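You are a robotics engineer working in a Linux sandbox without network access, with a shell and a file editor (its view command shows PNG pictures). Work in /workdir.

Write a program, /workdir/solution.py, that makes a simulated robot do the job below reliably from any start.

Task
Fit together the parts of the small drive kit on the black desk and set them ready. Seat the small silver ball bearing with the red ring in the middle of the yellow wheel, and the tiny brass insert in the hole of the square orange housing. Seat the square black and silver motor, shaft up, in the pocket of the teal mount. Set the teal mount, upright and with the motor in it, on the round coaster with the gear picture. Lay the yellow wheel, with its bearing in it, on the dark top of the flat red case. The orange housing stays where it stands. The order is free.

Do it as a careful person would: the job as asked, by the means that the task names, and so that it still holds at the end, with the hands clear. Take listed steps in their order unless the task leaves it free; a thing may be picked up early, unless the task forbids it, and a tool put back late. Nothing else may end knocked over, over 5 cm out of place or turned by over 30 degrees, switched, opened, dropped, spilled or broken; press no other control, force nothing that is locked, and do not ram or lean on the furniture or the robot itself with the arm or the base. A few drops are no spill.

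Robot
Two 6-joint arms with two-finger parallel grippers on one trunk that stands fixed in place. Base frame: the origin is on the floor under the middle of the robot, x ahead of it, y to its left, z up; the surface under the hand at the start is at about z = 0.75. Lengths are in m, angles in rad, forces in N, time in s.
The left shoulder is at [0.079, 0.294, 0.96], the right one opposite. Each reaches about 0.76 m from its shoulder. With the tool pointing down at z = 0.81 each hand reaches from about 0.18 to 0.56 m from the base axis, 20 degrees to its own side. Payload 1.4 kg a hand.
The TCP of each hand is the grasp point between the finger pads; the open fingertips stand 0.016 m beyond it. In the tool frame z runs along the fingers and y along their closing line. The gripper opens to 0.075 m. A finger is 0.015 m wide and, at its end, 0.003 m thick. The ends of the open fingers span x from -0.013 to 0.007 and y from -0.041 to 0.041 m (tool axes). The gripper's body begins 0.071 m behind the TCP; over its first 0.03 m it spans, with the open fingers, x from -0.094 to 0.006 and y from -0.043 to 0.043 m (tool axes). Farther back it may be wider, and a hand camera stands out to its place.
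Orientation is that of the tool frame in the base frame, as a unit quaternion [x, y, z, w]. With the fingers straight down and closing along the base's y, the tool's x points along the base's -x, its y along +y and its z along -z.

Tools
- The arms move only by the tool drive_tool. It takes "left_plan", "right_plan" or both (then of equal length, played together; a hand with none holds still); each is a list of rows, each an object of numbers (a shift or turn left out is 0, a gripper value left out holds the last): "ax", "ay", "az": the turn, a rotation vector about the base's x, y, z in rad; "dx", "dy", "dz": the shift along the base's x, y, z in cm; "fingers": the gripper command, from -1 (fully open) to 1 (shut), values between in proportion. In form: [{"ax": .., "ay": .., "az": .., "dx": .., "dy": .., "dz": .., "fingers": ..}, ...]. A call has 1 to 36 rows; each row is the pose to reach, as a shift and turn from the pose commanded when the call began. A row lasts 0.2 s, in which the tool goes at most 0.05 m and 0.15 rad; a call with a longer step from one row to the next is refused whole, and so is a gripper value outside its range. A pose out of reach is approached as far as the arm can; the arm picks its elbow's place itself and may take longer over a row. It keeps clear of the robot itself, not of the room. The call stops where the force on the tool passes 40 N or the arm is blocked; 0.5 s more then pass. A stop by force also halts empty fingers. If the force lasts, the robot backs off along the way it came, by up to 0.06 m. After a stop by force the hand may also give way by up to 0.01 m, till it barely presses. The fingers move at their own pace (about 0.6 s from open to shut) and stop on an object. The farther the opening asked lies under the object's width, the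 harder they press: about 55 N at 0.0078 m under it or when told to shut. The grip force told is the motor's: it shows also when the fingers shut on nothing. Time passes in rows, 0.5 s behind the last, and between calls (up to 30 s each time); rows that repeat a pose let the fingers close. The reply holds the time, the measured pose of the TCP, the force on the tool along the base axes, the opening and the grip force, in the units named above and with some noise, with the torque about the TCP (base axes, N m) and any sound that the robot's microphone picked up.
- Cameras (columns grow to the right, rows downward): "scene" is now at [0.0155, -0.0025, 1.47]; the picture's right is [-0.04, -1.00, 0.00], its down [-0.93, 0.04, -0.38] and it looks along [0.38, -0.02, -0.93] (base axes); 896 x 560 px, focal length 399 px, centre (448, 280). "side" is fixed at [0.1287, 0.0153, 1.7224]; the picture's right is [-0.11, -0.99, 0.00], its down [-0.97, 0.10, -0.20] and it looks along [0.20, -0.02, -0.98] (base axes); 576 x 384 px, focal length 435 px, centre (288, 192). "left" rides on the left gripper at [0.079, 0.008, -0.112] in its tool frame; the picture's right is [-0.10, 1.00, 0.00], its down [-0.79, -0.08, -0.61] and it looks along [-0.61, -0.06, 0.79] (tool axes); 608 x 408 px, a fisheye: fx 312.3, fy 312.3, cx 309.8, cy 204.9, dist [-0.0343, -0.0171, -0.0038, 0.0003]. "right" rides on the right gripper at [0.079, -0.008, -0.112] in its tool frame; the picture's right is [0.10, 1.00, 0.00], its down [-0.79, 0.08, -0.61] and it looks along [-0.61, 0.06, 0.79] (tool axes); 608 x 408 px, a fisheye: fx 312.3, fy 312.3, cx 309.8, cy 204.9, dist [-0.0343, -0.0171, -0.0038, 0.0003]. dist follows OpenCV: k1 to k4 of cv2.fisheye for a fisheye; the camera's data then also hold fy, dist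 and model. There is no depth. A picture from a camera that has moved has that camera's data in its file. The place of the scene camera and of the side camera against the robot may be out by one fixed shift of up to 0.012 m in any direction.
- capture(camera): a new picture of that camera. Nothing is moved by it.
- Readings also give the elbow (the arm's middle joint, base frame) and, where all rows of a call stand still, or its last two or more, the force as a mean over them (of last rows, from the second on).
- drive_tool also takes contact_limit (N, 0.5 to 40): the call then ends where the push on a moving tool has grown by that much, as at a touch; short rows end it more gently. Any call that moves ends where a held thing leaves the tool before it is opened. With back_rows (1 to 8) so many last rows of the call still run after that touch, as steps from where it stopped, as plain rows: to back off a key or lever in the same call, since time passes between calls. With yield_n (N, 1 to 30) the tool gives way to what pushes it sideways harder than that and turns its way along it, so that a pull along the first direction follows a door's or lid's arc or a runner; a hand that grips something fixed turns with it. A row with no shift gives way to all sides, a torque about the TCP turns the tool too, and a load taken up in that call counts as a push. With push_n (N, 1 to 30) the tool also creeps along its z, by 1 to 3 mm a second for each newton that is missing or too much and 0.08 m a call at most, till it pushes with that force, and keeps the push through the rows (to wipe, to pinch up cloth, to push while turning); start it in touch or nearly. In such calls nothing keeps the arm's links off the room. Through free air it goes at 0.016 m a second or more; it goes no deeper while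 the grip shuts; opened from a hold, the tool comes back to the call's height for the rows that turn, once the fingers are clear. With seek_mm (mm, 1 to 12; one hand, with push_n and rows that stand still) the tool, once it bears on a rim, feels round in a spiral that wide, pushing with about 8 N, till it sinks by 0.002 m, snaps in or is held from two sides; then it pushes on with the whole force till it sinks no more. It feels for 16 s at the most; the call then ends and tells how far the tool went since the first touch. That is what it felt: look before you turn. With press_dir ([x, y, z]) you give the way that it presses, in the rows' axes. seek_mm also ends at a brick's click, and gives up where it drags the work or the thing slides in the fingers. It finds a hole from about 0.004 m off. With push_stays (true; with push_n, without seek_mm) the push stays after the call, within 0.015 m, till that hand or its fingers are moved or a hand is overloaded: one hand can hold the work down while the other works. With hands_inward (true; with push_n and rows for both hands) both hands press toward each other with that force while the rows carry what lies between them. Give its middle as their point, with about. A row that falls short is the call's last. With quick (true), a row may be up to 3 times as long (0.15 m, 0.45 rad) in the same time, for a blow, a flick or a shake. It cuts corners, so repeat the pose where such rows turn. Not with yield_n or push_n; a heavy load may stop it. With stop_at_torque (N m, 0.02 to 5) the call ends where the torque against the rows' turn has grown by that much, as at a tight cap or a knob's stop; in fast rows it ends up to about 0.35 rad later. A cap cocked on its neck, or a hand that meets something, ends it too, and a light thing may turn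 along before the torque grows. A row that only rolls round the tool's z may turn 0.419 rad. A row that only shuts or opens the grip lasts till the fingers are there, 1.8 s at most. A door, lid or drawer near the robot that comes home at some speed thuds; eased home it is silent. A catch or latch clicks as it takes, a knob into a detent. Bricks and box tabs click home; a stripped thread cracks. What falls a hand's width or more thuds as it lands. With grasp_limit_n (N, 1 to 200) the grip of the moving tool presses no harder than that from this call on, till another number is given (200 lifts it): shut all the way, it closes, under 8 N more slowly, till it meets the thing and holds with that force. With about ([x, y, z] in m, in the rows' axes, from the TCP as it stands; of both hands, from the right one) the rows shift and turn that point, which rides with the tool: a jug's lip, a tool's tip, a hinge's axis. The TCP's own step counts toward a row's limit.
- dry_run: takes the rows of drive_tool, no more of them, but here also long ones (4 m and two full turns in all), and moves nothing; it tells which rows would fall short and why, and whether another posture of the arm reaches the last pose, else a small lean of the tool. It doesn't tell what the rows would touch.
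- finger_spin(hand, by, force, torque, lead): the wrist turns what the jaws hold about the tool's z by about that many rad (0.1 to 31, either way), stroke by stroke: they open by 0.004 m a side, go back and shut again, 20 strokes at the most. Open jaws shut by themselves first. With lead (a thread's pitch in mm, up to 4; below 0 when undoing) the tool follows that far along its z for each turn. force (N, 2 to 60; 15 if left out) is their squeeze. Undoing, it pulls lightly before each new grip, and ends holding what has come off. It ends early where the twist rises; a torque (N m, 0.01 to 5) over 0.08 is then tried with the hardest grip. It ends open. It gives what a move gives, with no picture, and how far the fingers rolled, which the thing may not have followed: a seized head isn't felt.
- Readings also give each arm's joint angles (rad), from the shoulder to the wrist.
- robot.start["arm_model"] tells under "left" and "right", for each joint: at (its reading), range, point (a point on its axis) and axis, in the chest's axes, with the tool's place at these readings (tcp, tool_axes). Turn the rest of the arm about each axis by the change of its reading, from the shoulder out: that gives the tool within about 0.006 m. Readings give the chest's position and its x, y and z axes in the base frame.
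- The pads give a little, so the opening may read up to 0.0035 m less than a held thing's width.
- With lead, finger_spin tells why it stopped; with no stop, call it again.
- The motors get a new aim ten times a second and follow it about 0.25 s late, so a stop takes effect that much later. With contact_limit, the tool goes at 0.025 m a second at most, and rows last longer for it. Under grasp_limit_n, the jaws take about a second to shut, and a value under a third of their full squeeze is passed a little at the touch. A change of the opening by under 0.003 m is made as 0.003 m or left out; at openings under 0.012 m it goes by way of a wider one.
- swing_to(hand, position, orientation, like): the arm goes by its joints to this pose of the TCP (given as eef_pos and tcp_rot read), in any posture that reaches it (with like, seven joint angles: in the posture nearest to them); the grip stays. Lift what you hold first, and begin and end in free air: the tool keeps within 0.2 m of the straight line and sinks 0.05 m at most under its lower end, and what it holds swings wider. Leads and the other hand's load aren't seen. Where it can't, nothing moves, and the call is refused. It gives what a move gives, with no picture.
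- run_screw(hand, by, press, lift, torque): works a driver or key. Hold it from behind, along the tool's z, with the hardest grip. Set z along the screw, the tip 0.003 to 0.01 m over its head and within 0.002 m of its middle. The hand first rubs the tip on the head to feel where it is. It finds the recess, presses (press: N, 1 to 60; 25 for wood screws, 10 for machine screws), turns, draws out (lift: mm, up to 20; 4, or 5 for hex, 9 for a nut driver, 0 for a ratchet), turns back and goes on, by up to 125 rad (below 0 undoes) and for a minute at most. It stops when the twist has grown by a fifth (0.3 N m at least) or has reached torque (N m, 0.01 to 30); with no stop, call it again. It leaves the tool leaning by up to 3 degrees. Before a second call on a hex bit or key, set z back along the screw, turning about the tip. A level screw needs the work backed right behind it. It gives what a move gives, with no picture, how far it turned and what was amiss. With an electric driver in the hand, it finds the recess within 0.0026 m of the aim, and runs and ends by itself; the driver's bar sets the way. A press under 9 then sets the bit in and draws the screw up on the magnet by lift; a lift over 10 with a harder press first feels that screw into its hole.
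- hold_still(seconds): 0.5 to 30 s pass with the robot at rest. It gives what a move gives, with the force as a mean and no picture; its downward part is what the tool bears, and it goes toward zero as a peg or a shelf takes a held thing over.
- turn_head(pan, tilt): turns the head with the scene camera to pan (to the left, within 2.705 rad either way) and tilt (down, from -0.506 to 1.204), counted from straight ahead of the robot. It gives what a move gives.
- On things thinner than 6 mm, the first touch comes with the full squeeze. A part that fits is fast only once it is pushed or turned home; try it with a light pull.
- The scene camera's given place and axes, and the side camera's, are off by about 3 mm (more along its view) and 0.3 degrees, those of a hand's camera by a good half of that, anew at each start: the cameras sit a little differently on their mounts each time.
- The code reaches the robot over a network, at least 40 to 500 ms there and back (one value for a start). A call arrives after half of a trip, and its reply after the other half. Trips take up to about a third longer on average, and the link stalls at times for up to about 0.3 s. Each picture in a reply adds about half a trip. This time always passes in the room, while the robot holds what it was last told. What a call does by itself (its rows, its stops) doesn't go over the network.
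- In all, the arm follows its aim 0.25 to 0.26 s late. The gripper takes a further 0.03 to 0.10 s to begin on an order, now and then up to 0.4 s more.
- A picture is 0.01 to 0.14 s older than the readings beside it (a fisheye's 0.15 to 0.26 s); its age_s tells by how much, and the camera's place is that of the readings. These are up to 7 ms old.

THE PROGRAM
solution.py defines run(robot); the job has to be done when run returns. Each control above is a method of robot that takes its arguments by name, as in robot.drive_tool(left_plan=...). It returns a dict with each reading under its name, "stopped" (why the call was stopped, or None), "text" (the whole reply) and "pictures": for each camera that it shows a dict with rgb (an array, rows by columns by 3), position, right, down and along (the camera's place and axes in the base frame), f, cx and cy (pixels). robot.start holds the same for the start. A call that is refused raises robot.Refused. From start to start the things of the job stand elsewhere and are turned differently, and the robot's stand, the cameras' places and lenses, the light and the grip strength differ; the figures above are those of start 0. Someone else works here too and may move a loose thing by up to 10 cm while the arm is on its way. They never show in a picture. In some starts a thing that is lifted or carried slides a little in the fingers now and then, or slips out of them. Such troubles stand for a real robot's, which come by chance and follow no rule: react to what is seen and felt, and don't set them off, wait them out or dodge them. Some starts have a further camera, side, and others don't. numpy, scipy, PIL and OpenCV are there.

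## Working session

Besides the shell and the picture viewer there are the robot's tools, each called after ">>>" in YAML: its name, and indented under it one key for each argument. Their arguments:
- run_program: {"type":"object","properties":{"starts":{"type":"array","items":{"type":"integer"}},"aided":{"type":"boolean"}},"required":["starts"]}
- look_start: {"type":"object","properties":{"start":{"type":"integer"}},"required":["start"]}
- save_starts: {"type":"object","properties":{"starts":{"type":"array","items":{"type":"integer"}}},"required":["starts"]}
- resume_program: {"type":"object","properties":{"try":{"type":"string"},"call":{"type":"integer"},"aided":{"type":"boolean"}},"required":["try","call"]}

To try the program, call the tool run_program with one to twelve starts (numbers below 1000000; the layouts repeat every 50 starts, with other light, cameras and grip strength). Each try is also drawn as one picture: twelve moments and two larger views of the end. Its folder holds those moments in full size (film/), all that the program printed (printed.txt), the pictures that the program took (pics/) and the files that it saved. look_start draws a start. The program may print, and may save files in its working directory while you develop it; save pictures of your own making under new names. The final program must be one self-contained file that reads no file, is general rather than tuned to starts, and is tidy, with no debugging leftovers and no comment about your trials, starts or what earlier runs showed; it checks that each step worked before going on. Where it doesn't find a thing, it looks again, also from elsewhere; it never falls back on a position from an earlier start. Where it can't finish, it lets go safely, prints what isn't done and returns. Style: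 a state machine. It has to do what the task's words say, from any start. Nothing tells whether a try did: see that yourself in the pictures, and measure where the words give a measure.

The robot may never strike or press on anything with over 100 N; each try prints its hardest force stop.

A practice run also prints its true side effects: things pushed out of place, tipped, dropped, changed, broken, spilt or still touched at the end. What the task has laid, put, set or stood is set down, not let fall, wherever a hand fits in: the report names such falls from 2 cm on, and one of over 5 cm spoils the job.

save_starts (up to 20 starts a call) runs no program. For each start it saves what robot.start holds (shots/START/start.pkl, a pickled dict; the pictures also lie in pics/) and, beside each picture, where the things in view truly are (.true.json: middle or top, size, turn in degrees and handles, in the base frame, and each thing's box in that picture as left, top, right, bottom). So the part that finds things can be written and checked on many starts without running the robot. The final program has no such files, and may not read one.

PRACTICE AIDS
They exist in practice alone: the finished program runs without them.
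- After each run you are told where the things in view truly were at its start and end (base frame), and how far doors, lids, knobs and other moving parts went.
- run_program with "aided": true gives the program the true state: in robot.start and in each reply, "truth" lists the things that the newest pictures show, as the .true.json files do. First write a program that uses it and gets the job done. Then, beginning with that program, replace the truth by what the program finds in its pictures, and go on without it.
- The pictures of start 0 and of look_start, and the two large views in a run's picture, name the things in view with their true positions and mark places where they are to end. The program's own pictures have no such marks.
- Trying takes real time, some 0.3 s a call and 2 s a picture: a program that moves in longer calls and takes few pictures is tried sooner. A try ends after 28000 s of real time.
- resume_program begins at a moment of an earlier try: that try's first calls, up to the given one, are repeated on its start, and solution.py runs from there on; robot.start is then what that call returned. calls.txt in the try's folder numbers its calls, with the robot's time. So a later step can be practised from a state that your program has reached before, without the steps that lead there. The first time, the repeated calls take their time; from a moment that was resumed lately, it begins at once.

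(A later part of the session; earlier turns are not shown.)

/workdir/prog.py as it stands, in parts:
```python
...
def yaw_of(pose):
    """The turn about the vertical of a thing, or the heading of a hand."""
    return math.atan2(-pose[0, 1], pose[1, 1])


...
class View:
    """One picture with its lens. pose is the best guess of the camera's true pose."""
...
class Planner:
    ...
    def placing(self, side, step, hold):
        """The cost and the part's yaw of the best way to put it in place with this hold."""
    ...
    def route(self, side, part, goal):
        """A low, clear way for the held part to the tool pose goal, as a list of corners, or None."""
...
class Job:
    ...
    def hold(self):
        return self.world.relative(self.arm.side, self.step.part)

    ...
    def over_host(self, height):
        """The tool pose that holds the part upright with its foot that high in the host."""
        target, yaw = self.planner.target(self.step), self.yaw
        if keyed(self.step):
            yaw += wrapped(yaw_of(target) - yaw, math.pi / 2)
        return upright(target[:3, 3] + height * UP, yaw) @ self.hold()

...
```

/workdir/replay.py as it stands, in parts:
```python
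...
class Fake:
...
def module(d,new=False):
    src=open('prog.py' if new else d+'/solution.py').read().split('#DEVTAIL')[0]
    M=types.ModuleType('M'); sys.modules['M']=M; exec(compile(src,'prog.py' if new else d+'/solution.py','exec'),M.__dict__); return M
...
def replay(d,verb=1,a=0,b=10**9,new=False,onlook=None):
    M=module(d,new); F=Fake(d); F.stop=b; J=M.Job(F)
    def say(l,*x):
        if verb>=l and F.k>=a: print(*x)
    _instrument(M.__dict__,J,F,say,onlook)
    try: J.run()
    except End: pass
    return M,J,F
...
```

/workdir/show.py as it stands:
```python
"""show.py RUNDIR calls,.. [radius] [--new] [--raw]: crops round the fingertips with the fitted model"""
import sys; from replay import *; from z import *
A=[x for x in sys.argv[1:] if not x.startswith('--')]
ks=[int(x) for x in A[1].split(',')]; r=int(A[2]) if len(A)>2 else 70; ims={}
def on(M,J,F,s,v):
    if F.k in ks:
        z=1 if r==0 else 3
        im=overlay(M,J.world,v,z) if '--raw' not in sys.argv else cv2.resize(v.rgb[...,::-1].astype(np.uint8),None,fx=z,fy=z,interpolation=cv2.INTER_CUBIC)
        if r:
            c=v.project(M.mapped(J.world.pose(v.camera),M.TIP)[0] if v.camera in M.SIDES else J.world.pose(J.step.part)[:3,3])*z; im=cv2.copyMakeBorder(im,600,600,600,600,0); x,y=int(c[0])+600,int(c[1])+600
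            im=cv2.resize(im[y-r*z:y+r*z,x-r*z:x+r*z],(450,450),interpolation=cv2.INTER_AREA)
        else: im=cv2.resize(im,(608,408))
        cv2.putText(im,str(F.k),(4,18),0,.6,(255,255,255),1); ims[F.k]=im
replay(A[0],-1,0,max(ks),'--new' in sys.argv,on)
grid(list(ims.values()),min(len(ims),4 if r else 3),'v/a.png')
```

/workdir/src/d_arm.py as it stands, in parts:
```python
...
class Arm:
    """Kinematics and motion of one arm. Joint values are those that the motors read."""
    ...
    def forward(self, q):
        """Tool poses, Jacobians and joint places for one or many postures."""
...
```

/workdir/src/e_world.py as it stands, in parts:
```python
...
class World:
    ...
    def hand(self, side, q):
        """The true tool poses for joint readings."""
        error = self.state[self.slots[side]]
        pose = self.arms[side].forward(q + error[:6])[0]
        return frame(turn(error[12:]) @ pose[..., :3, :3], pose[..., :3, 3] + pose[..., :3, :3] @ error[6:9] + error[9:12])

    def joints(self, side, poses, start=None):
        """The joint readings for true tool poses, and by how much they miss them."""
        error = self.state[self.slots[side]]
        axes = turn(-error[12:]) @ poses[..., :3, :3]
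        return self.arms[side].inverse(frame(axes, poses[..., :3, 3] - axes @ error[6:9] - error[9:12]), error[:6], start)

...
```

```bash
cd /workdir && cat > tv.sh <<'EOF'
#!/bin/bash
# tv.sh RUN from to : trace lines between calls
awk -v a=$2 -v b=$3 '{k=$1; gsub(/\[/,"",k); if (k ~ /^[0-9]+$/) c=k+0; if (c>=a && c<=b) print}' runs/$1/trace.txt | sed 's/ cpu=[0-9]*//; s/  */ /g' | cut -c1-${4:-190}
EOF
chmod +x tv.sh; ./tv.sh 015_start1 78 100; echo; ./tv.sh 015_start2 114 150; echo; ./tv.sh 015_start2 252 270
```

```text
 78 follow n4 err [-0.0 0.2 0.2] went [-2.2 -1.2 -22.6] F[-1.1 -0.7 1.3] w 62.1
 79 right coa mot | tip-p [-0.8 1.0 23.5] fs [-0.3 0.5 1.4]
[79 t=110] grasp motor
 80 grip [0.0] went [-0.9 -1.4 -0.7] F[2.3 0.5 1.9] w 41.6
 81 right coa mot | p-h [171.0 134.9 0.0] lean [0.5 -0.3] yaw -34.3 in [1.3 0.4 38.6] w 41.6 TRUE [172.6 133.7 0.0]
 82 follow n5 err [-1.3 -0.9 -3.8] went [-1.1 -0.8 10.2] F[-0.3 -0.6 -4.0] w 41.6
[82 t=113] carry motor
 83 right coa mot | p-h [171.0 133.1 9.4] lean [0.6 0.2] yaw -34.3 in [1.4 0.5 38.6] w 41.6 TRUE [172.5 132.4 9.0]
 84 scene coa mou whe !BEA hou ins cas
[84 t=113] put_down motor
[84 t=113] carry motor
 85 right coa mot
 86 scene coa mou whe !BEA hou ins cas
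[86 t=113] put_down motor
[86 t=113] align motor
 87 right coa mot
 88 follow n3 err [0.3 1.0 1.3] went [-0.1 1.1 -3.3] F[3.6 0.7 -3.2] w 41.6
 89 right coa !MOT
[89 t=117] lower motor
[89 t=117] release motor
 90 nudge [-0.0 -0.0 -6.0] went [1.0 -0.4 -0.2] F[2.4 -1.0 -2.0] w 41.6
 91 grip [54.0] went [1.7 1.5 0.0] F[3.9 0.6 -1.2] w 53.6
 92 follow n5 err [-0.1 0.0 -3.6] went [0.2 0.1 16.4] F[1.3 0.8 -1.3] w 53.6
[92 t=122] check motor
 93 right coa mot
 94 follow n5 err [-0.9 -0.8 -2.0] went [-0.4 -0.7 36.6] F[-6.7 -1.8 -0.2] w 53.6
 95 follow n14 err [0.6 0.5 0.8] went [-104.6 -29.0 1.2] F[3.7 0.3 -1.1] w 74.6
 96 right coa mot
[96 t=127] survey motor
 97 follow n25 err [1.3 0.9 3.4] went [-169.1 -264.5 131.5] F[2.2 0.0 1.1] w 74.6
 98 scene coa mou whe !BEA hou ins cas mot
[98 t=134] choose motor
[98 t=134] approach motor right tilt 0 head 112 cost 0.33 -> mount
 99 follow n16 err [-0.9 -3.1 3.3] went [273.7 287.9 -129.8] F[-4.9 -3.1 0.3] w 74.6
 100 right coa hou mot | tip-p [-0.4 3.6 87.1] fs [-0.3 0.5 1.4]

 114 nudge [-0.0 -0.0 -1.7] went [-0.2 -0.2 -1.7] F[0.9 0.1 2.1] w 61.4
 115 right coa whe !BEA hou ins mot | tip-p [4.2 -1.6 24.0] fs [-1.8 1.8 2.4]
[115 t=154] grasp motor
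 116 grip [0.0] went [-1.0 0.4 -0.3] F[1.1 -0.3 2.3] w 41.6
 117 right coa whe !BEA hou ins mot | p-h [-147.1 -126.9 -0.3] lean [-0.1 0.1] yaw -34.5 in [11.1 -0.5 37.8] w 41.6 TRUE [-147.4 -126.4 0.0]
 118 follow n5 err [-2.3 -0.7 -4.9] went [-2.3 -0.7 9.1] F[0.2 0.2 -4.5] w 41.6
[118 t=158] carry motor
 119 right coa whe !BEA ins mot | p-h [-149.4 -125.2 7.7] lean [0.6 -0.5] yaw -34.6 in [11.0 -0.5 37.8] w 41.6 TRUE [-149.3 -125.3 8.0]
 120 scene coa mou whe !BEA hou ins cas
 121 follow n5 err [-1.0 0.1 -2.8] went [-0.9 0.2 28.6] F[1.0 -0.1 -4.4] w 41.6
 122 follow STOPPED stopped in row 19 (right hand): the held thing left the tool; the commanded pose is now the measured one
[122 t=165] recover motor
 123 grip [0.0] went [-0.0 -0.0 -0.1] F[0.7 0.6 0.0] w 0.0
[123 t=166] stray motor
 124 follow n4 err [-0.9 -1.0 -3.2] went [-0.8 -1.0 24.5] F[-0.4 -0.3 -2.2] w 0.0
 125 grip [75.0] went [0.0 0.6 0.9] F[4.8 2.8 -0.8] w 74.9
 126 right coa !MOU whe bea hou ins cas
 search motor 0.72 [479.2 -54.3 750.0] true [475.0 -53.0 780.0]
 search motor 0.31 [461.2 -57.3 775.0] true [475.0 -53.0 780.0]
 search motor 0.18 [574.4 -156.9 770.0] true [475.0 -53.0 780.0]
 126 right coa !MOU whe bea hou ins cas mot | tip-p [9.8 36.2 97.7] fs [-1.8 1.8 2.4]
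[126 t=169] survey motor
 127 follow n15 err [-0.5 0.4 1.6] went [-227.1 -399.4 116.2] F[3.4 0.7 0.5] w 74.9
 128 scene coa !MOU whe !BEA hou ins cas mot
 search mount 0.77 [464.0 20.1 750.0] true [462.0 22.0 762.0]
 128 scene coa mou whe !BEA hou ins cas mot
[128 t=175] choose motor
[128 t=175] approach motor right tilt 15 head 98 cost 0.57 -> mount
 129 follow n14 err [2.3 1.3 1.1] went [227.3 367.6 -126.1] F[-3.7 -1.8 1.3] w 74.9
 130 right coa mou whe bea hou ins cas mot | tip-p [3.5 -3.1 88.8] fs [-1.8 1.8 2.4]
 131 grip [62.0] went [-1.2 -0.3 -0.0] F[-1.9 -1.4 0.8] w 61.8
 132 follow n4 err [-0.9 -0.6 -0.2] went [-2.7 -0.9 -19.6] F[0.9 -1.4 1.4] w 61.8
 133 right coa mou hou ins cas mot | tip-p [2.9 -0.5 69.1] fs [-1.8 1.8 2.4]
 134 follow n4 err [-1.4 0.1 0.2] went [-2.0 0.4 -22.4] F[-1.7 -1.5 0.7] w 61.8
 135 right coa mou hou ins cas mot | tip-p [3.6 0.0 46.4] fs [-1.8 1.8 2.4]
 136 follow n4 err [-0.2 0.7 2.5] went [-0.2 0.4 -19.5] F[1.1 0.2 2.1] w 61.8
 137 nudge [-0.0 -0.0 -2.5] went [-0.1 0.2 -3.6] F[-0.4 -0.3 2.4] w 61.8
 138 follow n3 err [-0.9 -0.6 -2.3] went [-0.5 -1.8 -2.2] F[4.3 2.3 -0.9] w 61.8
 139 follow n3 err [-1.6 -0.6 -1.1] went [-0.4 0.4 2.5] F[-4.2 -2.6 0.5] w 61.8
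 140 right coa mou hou ins cas mot | tip-p [3.5 -0.2 23.2] fs [-1.8 1.8 2.4]
[140 t=194] grasp motor
 141 grip [0.0] went [-1.1 -1.1 0.7] F[-3.8 -2.1 0.9] w 41.6
 142 right coa mou hou ins cas mot | p-h [-75.2 -2.1 0.3] lean [-0.8 0.0] yaw 6.7 in [9.9 -0.2 38.5] w 41.6 TRUE [-76.1 -2.2 0.0]
 143 follow n5 err [-1.4 0.0 -2.5] went [-1.4 0.0 11.5] F[-0.7 -1.2 -4.3] w 41.6
[143 t=198] carry motor
 144 right coa mou hou ins cas mot | p-h [-75.0 -1.6 11.0] lean [-0.6 -0.6] yaw 6.8 in [9.9 -0.2 38.7] w 41.6 TRUE [-75.1 -2.3 11.0]
 145 scene mou whe !BEA hou cas
[145 t=198] put_down motor
[145 t=198] carry motor
 146 right coa mou hou ins cas mot
 147 scene mou whe !BEA hou cas
 148 follow n4 err [-0.1 0.1 -0.7] went [-0.1 0.1 18.3] F[-0.5 -0.8 -4.7] w 41.6
 149 follow n19 err [0.7 -0.7 -1.0] went [-54.9 -40.9 -0.5] F[3.3 2.4 -3.4] w 41.6
[149 t=206] align motor
 150 right coa mou whe bea hou mot

 252 follow n29 err [-2.0 -0.4 -2.8] went [144.6 -95.8 -0.5] F[-0.6 -0.7 -4.6] w 55.0
[252 t=361] align mount
 253 right coa hou cas whe !BEA mou mot | p-h [-2.4 2.0 19.7] lean [1.0 0.2] yaw 16.2 in [12.1 0.3 24.6] w 55.0 TRUE [-1.6 1.5 19.5]
 254 follow n3 err [-0.5 0.1 0.8] went [2.1 -1.4 -4.3] F[6.9 3.3 -3.6] w 55.0
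 255 right coa hou cas whe !BEA mou mot | p-h [-0.5 -0.1 14.6] lean [0.4 0.3] yaw 15.4 in [12.2 0.2 24.6] w 55.0 TRUE [0.0 0.0 15.5]
[255 t=362] lower mount
[255 t=362] release mount
 256 nudge [-0.0 -0.0 -6.0] went [1.9 0.4 0.1] F[12.6 5.9 -3.2] w 55.0
 257 grip [68.0] went [2.7 0.8 -1.5] F[4.8 2.4 -3.1] w 68.2
 258 follow n5 err [1.8 0.9 0.0] went [1.8 0.9 20.0] F[0.2 -0.8 -2.0] w 68.2
[258 t=368] check mount
 259 right coa mot cas whe !BEA | p-h [2.4 -0.5 7.0] lean [-1.5 -1.2] yaw 15.1 tip-p [9.3 -0.1 39.3] TRUE [-0.3 -1.0 7.5]
 260 follow n5 err [1.5 0.3 -0.5] went [1.5 0.3 37.2] F[0.6 -0.5 -2.1] w 68.2
 261 follow n5 err [2.0 1.4 3.4] went [-48.5 78.0 3.9] F[7.2 4.3 0.5] w 74.9
 262 right coa mot cas whe !BEA | p-h [1.0 -0.8 7.5] lean [-1.1 -0.9] yaw 14.4 tip-p [-14.5 85.7 78.8] TRUE [-0.2 -1.0 7.5]
[262 t=372] stray mount
 263 grip [75.0] went [0.1 0.1 0.3] F[6.7 3.9 0.1] w 74.9
 264 right coa cas whe bea
 search mount 0.01 [630.6 -16.3 750.0] true [600.0 -71.0 770.0]
[264 t=373] survey mount
 265 follow n16 err [2.4 -0.3 6.2] went [-312.3 -425.5 131.6] F[2.3 -0.5 1.8] w 74.9
 266 scene coa hou ins cas whe !BEA
 search mount 0.07 [639.0 172.1 750.0] true [600.0 -71.0 770.0]
[266 t=379] look_around mount
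 267 side coa hou ins cas whe !BEA
 search mount 0.05 [372.6 -252.3 750.0] true [600.0 -71.0 770.0]
 269 scene coa hou ins cas whe !BEA
 search mount 0.05 [647.5 187.0 750.0] true [600.0 -71.0 770.0]
```

```bash
cd /workdir && ./tv.sh 015_start4 20 75 | grep -v "grip\|nudge"; echo; ./tv.sh 015_start5 19 62 | grep -v "grip\|nudge\|follow"; echo; ./tv.sh 015_start5 112 206 | grep -v "grip\|nudge\|follow\|align\|lower" | cut -c1-170
```

```text
 20 follow n33 err [0.9 -0.4 1.3] went [70.1 -154.3 0.7] F[-4.7 4.4 0.1] w 7.8
[20 t=41] align insert
 21 left coa mou whe hou mot bea ins | p-h [1.9 -9.6 37.0] lean [0.0 0.6] in [1.8 0.1 19.8] w 7.8 TRUE [2.7 -9.9 36.5]
 22 follow n3 err [-1.9 1.7 -6.2] went [6.1 -3.5 -10.9] F[3.3 -2.6 -1.0] w 7.8
 23 left !COA !MOU !WHE !HOU !MOT !BEA ins | p-h [-0.7 -3.3 26.7] lean [0.0 1.0] in [1.8 0.1 19.8] w 7.8 TRUE [1.4 2.8 33.5]
[23 t=43] miss_host insert
 search housing 0.50 [497.5 23.4 750.0] true [495.0 8.0 762.0]
 23 left !COA !MOU !WHE hou !MOT !BEA ins | p-h [6.2 8.1 27.4] lean [0.2 1.0] in [1.8 0.1 19.8] w 7.8 TRUE [1.4 2.8 33.5]
[23 t=43] carry insert
 24 left coa mou whe !HOU mot bea ins | p-h [7.7 6.0 24.0] lean [0.2 1.5] in [1.8 0.1 19.8] w 7.8 TRUE [2.8 -7.1 23.5]
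 25 scene mou
 26 follow n4 err [-3.3 1.5 -9.7] went [1.1 -2.0 3.4] F[2.9 -3.4 -1.5] w 7.8
 27 follow n4 err [1.7 -2.3 9.8] went [6.0 -4.1 20.9] F[-1.7 0.1 -0.1] w 7.8
 28 follow n4 err [-0.2 1.0 -4.9] went [-2.9 4.3 -16.2] F[2.1 -0.6 -0.7] w 7.8
 29 follow n3 err [-0.3 -1.2 3.2] went [-0.0 -2.8 9.7] F[4.2 -1.3 -1.6] w 7.8
 31 follow n10 err [2.7 -0.9 7.6] went [-1.2 13.5 8.8] F[-4.7 3.4 0.9] w 7.8
[31 t=57] align insert
 32 left coa mou whe !HOU mot bea ins | p-h [-2.0 3.3 46.7] lean [0.2 -0.9] in [1.8 0.1 19.8] w 7.8 TRUE [-6.4 -7.8 46.5]
[32 t=57] miss_host insert
 search housing 0.71 [500.3 11.4 750.0] true [494.0 10.0 762.0]
 32 left coa mou whe hou mot bea ins | p-h [-7.6 -7.7 46.8] lean [0.3 -0.9] in [1.8 0.1 19.9] w 7.8 TRUE [-6.4 -7.8 46.5]
[32 t=57] carry insert
 33 left coa mou whe hou mot bea ins | p-h [-7.6 -7.8 46.7] lean [0.3 -0.9] in [1.8 0.1 19.9] w 7.8 TRUE [-6.4 -7.8 46.5]
 34 scene mou whe mot
 35 follow n3 err [0.1 -1.6 -0.4] went [-0.1 -1.5 -9.5] F[-0.6 0.5 1.2] w 7.8
 36 follow n6 err [1.0 0.9 -0.2] went [1.0 -6.7 -0.1] F[-2.7 3.1 0.2] w 7.8
[36 t=64] align insert
 37 left coa mou whe hou mot bea ins | p-h [-4.0 -4.4 37.4] lean [0.1 0.0] in [1.8 0.1 19.9] w 7.8 TRUE [-3.1 -5.2 37.5]
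 38 follow n3 err [1.9 -1.2 3.6] went [0.8 -7.0 -2.3] F[-0.4 2.1 0.2] w 7.8
 39 left coa mou whe hou mot bea ins | p-h [-1.9 -0.1 35.2] lean [0.3 -0.5] in [1.8 0.1 19.9] w 7.8 TRUE [-1.4 -0.4 35.5]
 40 follow n3 err [-0.3 -0.2 0.5] went [-1.8 -1.2 -6.2] F[3.0 -1.3 0.6] w 7.8
 41 left coa mou whe hou mot bea ins | p-h [-0.0 -2.0 29.3] lean [-0.0 0.2] in [1.8 0.1 19.9] w 7.8 TRUE [1.2 -1.9 29.5]
 42 follow n3 err [-0.4 0.5 -0.9] went [0.6 -1.2 -1.7] F[1.5 -1.7 0.8] w 7.8
 43 left coa mou whe hou mot bea ins | p-h [0.2 -2.3 27.8] lean [-0.0 0.1] in [1.7 0.1 19.9] w 7.8 TRUE [0.7 -2.7 27.5]
 44 follow n3 err [-1.0 -0.5 -0.6] went [0.5 -2.4 0.2] F[-4.2 3.4 0.2] w 7.8
[44 t=73] lower insert
 45 follow n5 err [0.7 0.1 1.0] went [1.5 0.6 -5.1] F[-0.9 0.8 1.9] w 7.8
 48 left coa mou whe hou mot bea ins | p-h [-0.1 -1.7 23.4] lean [0.1 -0.2] in [1.7 0.1 20.0] w 7.8 TRUE [0.4 -1.4 23.5]
 49 follow n3 err [-2.4 0.4 -5.3] went [-2.2 0.3 4.7] F[2.3 -2.1 -2.2] w 7.8
[49 t=81] align insert
 50 left coa mou whe hou mot bea ins | p-h [0.9 -5.0 27.5] lean [-0.2 0.5] in [1.8 0.2 19.9] w 7.8 TRUE [0.6 -5.0 27.5]
 51 follow n3 err [0.8 -2.5 2.6] went [4.4 -7.0 6.0] F[-1.4 1.7 0.3] w 7.8
 52 left coa mou whe hou mot bea ins | p-h [-1.2 0.5 34.5] lean [0.1 -0.1] in [1.8 0.2 19.9] w 7.8 TRUE [-1.4 -0.4 33.5]
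 53 follow n3 err [-0.9 -0.1 -0.6] went [-2.0 -0.6 -6.9] F[-2.9 2.1 1.2] w 7.8
 54 left coa mou whe hou mot bea ins | p-h [-0.1 -2.2 27.4] lean [-0.1 0.2] in [1.8 0.2 19.9] w 7.8 TRUE [-0.1 -2.2 27.5]
 55 follow n3 err [-1.1 -0.1 0.6] went [0.2 -2.6 1.8] F[-7.6 6.2 -0.9] w 7.8
 56 left coa mou whe hou mot bea ins | p-h [-0.1 -2.1 29.0] lean [-0.1 0.2] in [1.8 0.2 19.9] w 7.8 TRUE [-0.1 -2.2 28.5]
 57 follow n3 err [-0.5 0.4 0.5] went [0.7 -1.9 -0.0] F[-4.6 3.1 0.2] w 7.8
[57 t=90] lower insert
 58 follow n5 err [1.0 0.0 1.0] went [1.4 -0.3 -6.0] F[-1.8 0.2 1.1] w 7.8
 61 left coa mou whe hou mot bea ins | p-h [-1.8 -1.0 23.5] lean [0.6 -0.1] in [1.8 0.2 19.9] w 7.8 TRUE [-1.4 -0.4 23.5]
 62 follow n3 err [-1.4 -0.2 -3.8] went [-1.2 -0.3 6.2] F[0.1 -0.8 -1.4] w 7.8
[62 t=98] align insert
 63 left coa mou whe hou mot bea ins | p-h [-0.8 -3.5 29.5] lean [0.4 0.3] in [1.8 0.2 19.9] w 7.8 TRUE [-0.6 -3.1 29.5]
 64 follow n3 err [1.1 0.8 2.0] went [2.2 -3.7 2.7] F[-3.9 2.9 1.1] w 7.8
 65 left coa mou whe hou mot bea ins | p-h [-1.4 -1.0 33.0] lean [0.4 0.0] in [1.8 0.2 19.9] w 7.8 TRUE [-1.4 -0.4 32.5]
 66 follow n3 err [0.5 0.4 1.3] went [-0.3 -2.1 -3.3] F[-4.7 4.4 -0.2] w 7.8
 67 left coa mou whe hou mot bea ins | p-h [-1.1 -1.5 30.1] lean [0.4 0.1] in [1.7 0.2 19.9] w 7.8 TRUE [-1.0 -1.7 29.5]
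[67 t=103] lower insert
 68 follow n6 err [0.4 1.1 -0.1] went [0.1 -1.7 -8.1] F[-4.1 2.8 1.3] w 7.8
 70 left coa mou whe hou mot bea ins | p-h [0.0 -1.4 20.1] lean [0.2 0.4] in [1.7 0.2 19.9] w 7.8 TRUE [0.4 -1.4 20.5]
[70 t=107] release insert
 74 follow n5 err [-0.8 0.1 -2.6] went [-0.5 -0.1 17.4] F[1.3 -1.2 -1.7] w 20.7
[74 t=114] check insert
 75 left coa whe !HOU ins mot bea | p-h [-0.3 2.2 19.5] lean [-0.5 -0.3] tip-p [0.3 -3.1 20.7] TRUE [-0.5 -0.9 19.5]

[20 t=38] align insert
 21 left !COA !HOU !MOT | p-h [-3.2 -0.5 28.3] lean [1.2 0.3] in [5.7 -0.0 20.2] w 7.4 TRUE [17.7 -2.0 55.5]
[21 t=38] miss_host insert
 search housing 0.37 [471.8 -5.7 750.0] true [496.0 -41.0 762.0]
 22 scene mou mot
[22 t=38] put_down insert
[22 t=38] carry insert
 23 left coa mou hou cas mot ins
 24 scene mou mot
[31 t=54] align insert
 32 left coa mou !HOU cas mot bea
 34 left coa mou !HOU cas mot
 36 left mou hou cas mot
 38 left mou hou cas mot bea
[38 t=60] lower insert
[38 t=60] release insert
[42 t=68] check insert
 43 left coa mou hou cas mot bea ins
 46 left coa mou hou cas mot ins
[46 t=73] survey insert
 49 scene coa mou whe hou cas mot bea ins
[49 t=80] choose insert
[49 t=80] approach insert right tilt 15 head 45 cost 0.47 -> housing
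 51 right coa whe hou cas ins | tip-p [0.0 0.7 88.1] fs [-0.4 0.6 1.1]
 54 right coa mou whe hou cas bea !INS | tip-p [2.4 -0.1 37.7] fs [-0.4 0.6 1.1]
[54 t=92] miss insert
 57 right coa !MOU | tip-p [-82.7 11.1 3.4] fs [-0.4 0.6 1.1]
 search insert 0.13 [476.2 -24.0 750.0] true [536.0 112.0 754.0]
[57 t=96] survey insert
 60 scene coa !MOU whe hou cas mot bea
 search mount 0.81 [365.8 -12.1 750.0] true [362.0 -14.0 762.0]
 search insert 0.81 [536.6 115.2 750.0] true [536.0 112.0 754.0]
 60 scene coa mou whe hou cas mot bea ins
[60 t=105] choose insert
[60 t=105] approach insert left tilt 25 head 0 cost 0.63 -> housing
 62 left coa hou cas bea ins | tip-p [-0.9 5.2 91.0] fs [-0.4 0.0 -2.0]

 112 scene coa mou whe hou ins cas mot
 115 left mou whe cas mot bea | p-h [1.4 -2.4 30.6] lean [-0.1 0.2] in [0.4 -0.3 18.4] w 20.1 TRUE [1.5 -2.6 30.5]
 117 left mou whe cas mot bea | p-h [0.1 -1.4 24.7] lean [-0.5 0.3] in [0.4 -0.3 18.4] w 20.1 TRUE [-0.4 -1.4 24.5]
 119 left mou whe cas mot bea | p-h [-0.9 -0.7 21.7] lean [0.1 0.1] in [0.4 -0.3 18.3] w 20.1 TRUE [-0.9 -0.5 21.5]
 123 left mou whe cas mot bea | p-h [-0.2 -0.1 14.5] lean [-0.5 0.0] in [0.4 -0.3 18.3] w 20.1 TRUE [0.0 0.0 14.5]
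 125 left mou whe cas mot bea | p-h [-1.4 0.6 22.8] lean [0.3 -0.1] in [1.4 -0.2 16.8] w 20.1 TRUE [0.9 0.5 20.5]
 129 left mou whe cas mot bea | p-h [-0.3 0.9 16.1] lean [-0.0 -0.2] in [1.4 -0.2 16.8] w 20.1 TRUE [0.0 0.0 14.5]
 131 left mou whe cas mot bea | p-h [-0.8 0.8 24.2] lean [0.0 -0.1] in [1.3 -0.2 17.0] w 20.1 TRUE [0.4 1.4 22.5]
 133 left mou whe cas mot bea | p-h [2.2 -0.4 23.2] lean [-0.6 0.4] in [1.3 -0.2 17.0] w 20.1 TRUE [3.6 -0.2 21.5]
 135 left mou whe cas mot bea | p-h [1.0 0.2 22.7] lean [-0.3 0.1] in [1.3 -0.2 17.0] w 20.1 TRUE [2.2 0.1 21.5]
 139 left mou whe cas mot bea | p-h [-0.6 -0.1 15.8] lean [-0.2 0.1] in [1.3 -0.2 17.0] w 20.1 TRUE [0.0 0.0 14.5]
 141 left mou cas mot bea | p-h [-2.8 0.0 22.8] lean [0.5 0.2] in [1.4 -0.2 16.8] w 20.1 TRUE [2.2 0.1 20.5]
[141 t=223] miss_host bearing
 search wheel 0.85 [415.8 121.1 750.0] true [411.0 118.0 758.0]
 141 left mou whe cas mot bea | p-h [0.3 0.1 22.7] lean [0.5 0.2] in [1.4 -0.2 16.9] w 20.1 TRUE [2.2 0.1 20.5]
[141 t=223] carry bearing
 142 left mou whe cas mot bea | p-h [0.4 0.1 22.7] lean [0.5 0.2] in [1.4 -0.2 16.9] w 20.1 TRUE [2.2 0.1 20.5]
 143 scene coa mou whe hou ins mot
 146 left mou whe cas mot bea | p-h [-0.8 0.3 29.5] lean [0.1 0.1] in [1.4 -0.2 16.9] w 20.1 TRUE [0.9 0.5 27.5]
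 148 left mou whe cas mot bea | p-h [-1.2 0.3 21.4] lean [0.4 0.1] in [1.4 -0.2 16.9] w 20.1 TRUE [0.0 0.0 19.5]
 152 left mou whe cas mot bea | p-h [0.3 0.0 16.1] lean [-0.0 0.0] in [1.4 -0.2 16.9] w 20.1 TRUE [2.2 0.1 14.5]
 154 left mou whe cas mot bea | p-h [-1.2 -0.1 24.1] lean [0.2 0.0] in [1.4 -0.2 17.0] w 20.1 TRUE [-0.9 -0.5 22.5]
 156 left mou whe cas mot bea | p-h [0.7 -0.0 23.0] lean [-0.4 0.0] in [1.3 -0.2 17.0] w 20.1 TRUE [1.4 -0.4 21.5]
 158 left mou whe cas mot bea | p-h [0.2 -0.1 22.0] lean [-0.2 0.1] in [1.3 -0.2 17.0] w 20.1 TRUE [0.5 -0.9 20.5]
 162 left mou whe cas mot bea | p-h [0.5 -0.1 15.9] lean [-0.4 0.1] in [1.3 -0.2 17.0] w 20.1 TRUE [0.5 -0.9 14.5]
 164 left mou whe cas mot bea | p-h [-0.7 -0.0 22.1] lean [0.3 -0.0] in [1.4 -0.2 16.9] w 20.1 TRUE [0.5 -0.9 20.5]
 168 left mou whe cas mot bea | p-h [-0.6 -0.0 16.1] lean [-0.1 0.0] in [1.4 -0.2 16.9] w 20.1 TRUE [0.0 0.0 14.5]
 170 left mou whe cas mot bea | p-h [-0.7 0.5 22.9] lean [0.2 -0.1] in [1.3 -0.2 17.0] w 20.1 TRUE [0.9 0.5 20.5]
 174 left mou whe cas mot bea | p-h [0.4 0.2 17.2] lean [-0.3 0.0] in [1.3 -0.2 17.0] w 20.1 TRUE [1.4 -0.4 15.5]
 176 left mou whe cas mot bea | p-h [-0.3 -0.2 23.1] lean [0.2 0.1] in [0.6 -0.3 18.2] w 20.1 TRUE [0.5 -0.9 22.5]
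 178 left mou whe cas mot bea | p-h [0.8 0.5 22.0] lean [-0.3 0.0] in [0.6 -0.3 18.2] w 20.1 TRUE [1.4 -0.3 21.5]
 182 left mou whe cas mot bea | p-h [0.3 0.0 14.8] lean [-0.5 -0.0] in [0.6 -0.3 18.2] w 20.1 TRUE [0.5 -0.9 14.5]
 184 left mou whe cas mot bea | p-h [-0.5 0.3 24.9] lean [-0.4 0.0] in [1.3 -0.2 17.0] w 20.1 TRUE [1.4 -0.3 23.5]
 186 left mou whe cas mot bea | p-h [-1.6 0.1 22.7] lean [0.1 -0.0] in [1.3 -0.2 17.0] w 20.1 TRUE [0.0 0.0 20.5]
 190 left mou whe cas mot bea | p-h [0.3 0.1 16.1] lean [-0.1 0.0] in [1.3 -0.2 17.0] w 20.1 TRUE [0.9 0.5 14.5]
 192 left mou whe cas mot bea | p-h [-0.8 -0.3 22.1] lean [0.2 0.1] in [1.3 -0.2 17.1] w 20.1 TRUE [0.0 0.0 20.5]
 196 left mou whe cas mot bea | p-h [0.1 -0.0 15.9] lean [-0.1 0.1] in [1.2 -0.2 17.2] w 20.1 TRUE [0.9 0.5 14.5]
 198 left mou whe cas mot bea | p-h [-1.0 -0.1 23.0] lean [-0.2 0.1] in [1.3 -0.2 17.1] w 20.1 TRUE [0.0 0.0 21.5]
 200 left mou whe cas mot bea | p-h [-0.7 -0.3 22.2] lean [0.0 0.1] in [1.3 -0.2 17.1] w 20.1 TRUE [0.0 0.0 20.5]
 204 left mou whe cas mot bea | p-h [1.2 -0.2 17.1] lean [-0.5 -0.0] in [1.3 -0.2 17.1] w 20.1 TRUE [2.2 0.2 15.5]
[205 t=302] put_down bearing
[205 t=302] carry bearing
 206 left mou whe cas mot bea
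```

```bash
cd /workdir && cat > lg.py <<'EOF'
"""lg.py RUN a b side: raw log"""
import sys; from replay import *
d='runs/'+sys.argv[1]; a,b=int(sys.argv[2]),int(sys.argv[3]); s=sys.argv[4]
M=module(d); F=Fake(d); arm=M.Arm(F,s); np.set_printoptions(precision=3)
print('pivots',arm.pivots[:2].tolist(),'low',arm.low,'high',arm.high)
for k in range(a,b+1):
    n,kw,o=F.log[k]
    if n=='capture':
        for c,p in o['pictures'].items():
            t=''
            if c==s: t=(M.View(c,dict(p,rgb=np.zeros((2,2,3)))).told@np.linalg.inv(arm.mount))[:3,3]*1000
            print(k,'capture',c,p.get('age_s'),t)
    elif n=='drive_tool' and s+'_plan' in kw:
        R=kw[s+'_plan']; r=R[-1]
        print(k,len(R),'last',np.array([r[x] for x in('dx','dy','dz','ax','ay','az')]),'t',o['clock'],'pos',np.array(o[s+'_eef_pos'])*1000,'q',np.array(o[s+'_joint angles'])[[0,1,3,4,5,6]],o['stopped'] or '', o['text'].split('clock')[0][:200])
EOF
python lg.py 015_start4 19 33 left; python lg.py 015_start5 18 23 left;  python lg.py 015_start5 50 58 right
```

```text
pivots [[0.06, 0.3001, 0.9190999999999999], [0.0795, 0.29569999999999996, 0.96]] low [-2.573 -1.526  0.3   -1.526  0.045 -2.049] high [3.009 2.049 3.044 1.526 3.097 2.049]
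19 5 last [-0.13   0.05   2.464  0.001  0.002 -0.   ] t 33.1 pos [418.7 172.5 807.6] q [ 0.367  0.789  1.436  0.976  1.604 -0.094]  
20 34 last [  6.104 -15.547  -1.063  -0.052   0.105  -1.84 ] t 40.7 pos [486.3  17.7 808.4] q [ 0.679  1.234  0.576  1.391  1.593 -1.609]  
21 capture left 0.22 [485.623  19.761 808.517]
22 4 last [ 0.946 -0.057 -0.387 -0.007  0.001 -0.001] t 43.1 pos [491.9  16.2 797.6] q [ 0.674  1.368  0.351  1.496  1.592 -1.621]  
23 capture left 0.216 [491.99   17.252 798.291]
24 capture left 0.218 [490.891  18.205 796.744]
25 capture scene 0.031 
26 5 last [ 0.137 -0.083  0.716 -0.003 -0.005 -0.   ] t 47.2 pos [491.9  16.3 800.2] q [ 0.674  1.361  0.353  1.499  1.593 -1.623]  
27 5 last [ 0.49  -0.184  1.63  -0.019 -0.026  0.001] t 49.0 pos [497.4  12.6 821.1] q [ 0.672  1.332  0.326  1.51   1.592 -1.623]  
28 5 last [-0.298  0.471 -1.731  0.028  0.021 -0.   ] t 51.0 pos [494.9  16.5 804.9] q [ 0.67   1.368  0.319  1.515  1.595 -1.63 ]  
29 4 last [-0.015 -0.49   1.452 -0.015 -0.018  0.006] t 52.7 pos [494.7  13.8 814.6] q [ 0.674  1.356  0.307  1.527  1.595 -1.623]  
30 4 last [ 0.    0.   -0.48  0.    0.    0.  ] t 54.3 pos [494.7  14.3 808.6] q [ 0.674  1.326  0.391  1.473  1.595 -1.623]  
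31 11 last [-0.418  1.658 -0.669 -0.002  0.024  0.001] t 57.4 pos [493.5  28.  817.4] q [ 0.651  1.173  0.66   1.346  1.587 -1.641]  
32 capture left 0.23 [493.016  29.873 817.517]
33 capture left 0.211 [493.113  29.963 817.522]
pivots [[0.0601, 0.3001, 0.9189999999999999], [0.0794, 0.29469999999999996, 0.9599]] low [-2.573 -1.526  0.3   -1.526  0.045 -2.049] high [3.009 2.049 3.044 1.526 3.097 2.049]
18 capture scene 0.044 
19 5 last [-0.05   0.02   2.555  0.002  0.006  0.   ] t 32.9 pos [504.5 128.8 802.8] q [0.37  0.862 1.295 0.728 1.592 0.049]  
20 20 last [ -1.488 -16.306  -1.094  -0.021   0.021  -0.532] t 37.7 pos [486.9 -28.8 789.1] q [ 0.651  1.37   0.36   1.199  1.506 -0.182]  
21 capture left 0.174 [491.509 -32.655 794.625]
22 capture scene 0.037 
23 capture left 0.173 [492.75  -33.586 798.845]
pivots [[0.0601, -0.2999, 0.9189999999999999], [0.0746, -0.2861, 0.9599]] low [-2.573 -1.526  0.3   -1.526  0.045 -2.049] high [3.009 2.049 3.044 1.526 3.097 2.049]
50 25 last [ 23.57   45.227 -12.701   0.093  -0.255   0.796] t 87.4 pos [484.9  31.2 858.3] q [ 0.665  1.258  0.311  1.3    1.548 -0.129]  
51 capture right 0.229 [485.271  31.066 858.153]
52 2 last [0. 0. 0. 0. 0. 0.] t 89.5 pos [485.3  32.1 859.7] q [ 0.665  1.264  0.295  1.306  1.545 -0.129]  
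53 7 last [ 0.313 -0.047 -5.035 -0.019  0.001  0.01 ] t 91.7 pos [487.5  33.1 808.3] q [ 0.667  1.241  0.546  1.093  1.55  -0.138]  
54 capture right 0.222 [487.396  32.878 807.597]
55 9 last [-6.291 -4.949 -3.174 -0.233  0.3   -0.001] t 94.9 pos [423.8 -16.4 772.5] q [ 0.668  1.438  0.33   1.496  1.55  -0.143]  
56 2 last [0. 0. 0. 0. 0. 0.] t 96.5 pos [424.  -16.4 771.6] q [ 0.668  1.407  0.398  1.456  1.553 -0.143]  
57 capture right 0.217 [424.168 -16.995 771.446]
58 9 last [ 1.574  1.292  6.981  0.083 -0.114 -0.014] t 99.6 pos [437.9  -5.5 835.4] q [ 0.668  1.332  0.269  1.543  1.555 -0.131]  
```

```bash
cd /workdir && export OMP_NUM_THREADS=1 OPENBLAS_NUM_THREADS=1 && cat > t8.py <<'EOF'
import sys; from replay import *
for d,k in (('runs/015_start1',84),('runs/015_start2',145)):
    M,J,F=replay(d,-1,0,k); W=J.world; P=J.planner; s=J.arm.side
    st=[x for x in M.STEPS if x.part=='motor'][0]; J.step=st
    c,y=P.placing(s,st,J.hold()); print(d,c,y,'q',J.arm.q.round(2).tolist(),'back',P.back)
    J.yaw=y; goal=J.over_host(st.mouth+.014)
    print('goal q',W.joints(s,goal)[0].round(2).tolist(),'yaw',np.degrees([M.yaw_of(goal),M.yaw_of(J.hand())]))
    cl=P.clearance
    def f(side,q,poses,*a):
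        g=cl(side,q,poses,*a); print('   gap',(g.min()*1000).round(1),g.argmin(),'miss',(np.linalg.norm((W.hand(side,q)-poses)[:,:3,3],axis=1).max()*1000).round(1), 'q6',q[[0,len(q)//2,-1],5].round(2).tolist()); return g
    P.clearance=f; print(P.route(s,'motor',goal) is None)
a=J.arm
for q3 in np.arange(0,1.1,.1):
    p=a.forward(np.array([0,1,q3,1,1.57,0]))[2]; print(round(q3,1),round(np.linalg.norm((p[3]-p[1])[[0,2]])*1000),end='; ')
EOF
timeout 500 python t8.py | awk 'NR<9 || (NR>33 && NR<42) || /;/'; timeout 200 python show.py runs/015_start2 253,259,262,264 0
```

```text
runs/015_start1 0.0022341796990057662 2.5632302861841394 q [0.28, 1.11, 0.85, 1.24, 1.54, 1.42] back 0.6252009807803797
goal q [0.82, 0.78, 1.35, 1.05, 1.54, -0.21] yaw [ 56.2 -68.2]
   gap 13.8 19 miss 52.8 q6 [1.57, -2.05, -0.21]
   gap 13.8 19 miss 55.7 q6 [1.57, -2.05, -0.21]
   gap 13.8 19 miss 51.0 q6 [1.58, -2.05, -0.21]
   gap 13.9 22 miss 57.7 q6 [1.56, -2.05, -0.21]
   gap 10.6 10 miss 55.4 q6 [1.58, -2.05, -0.21]
   gap 17.1 0 miss 52.8 q6 [1.57, -2.05, -0.21]
runs/015_start2 0.03651752283168466 4.736945455879698 q [0.54, 1.0, 1.03, 1.05, 1.32, -1.18] back 0.6860131845662033
goal q [0.67, 1.08, 0.76, 1.11, 1.7, 0.61] yaw [ 1.3 98.2]
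   gap 13.6 7 miss 55.4 q6 [-1.35, 2.05, 0.61]
   gap 13.6 8 miss 53.0 q6 [-1.34, 2.05, 0.61]
   gap 13.6 15 miss 58.4 q6 [-1.35, 2.05, 0.61]
   gap 13.9 20 miss 51.3 q6 [-1.34, 2.05, 0.61]
   gap 3.6 10 miss 119.5 q6 [-1.35, 2.05, 0.61]
   gap 21.6 6 miss 55.8 q6 [-1.35, 2.05, 0.61]
0.0 513; 0.1 515; 0.2 516; 0.3 516; 0.4 515; 0.5 512; 0.6 508; 0.7 503; 0.8 496; 0.9 488; 1.0 480; 
```

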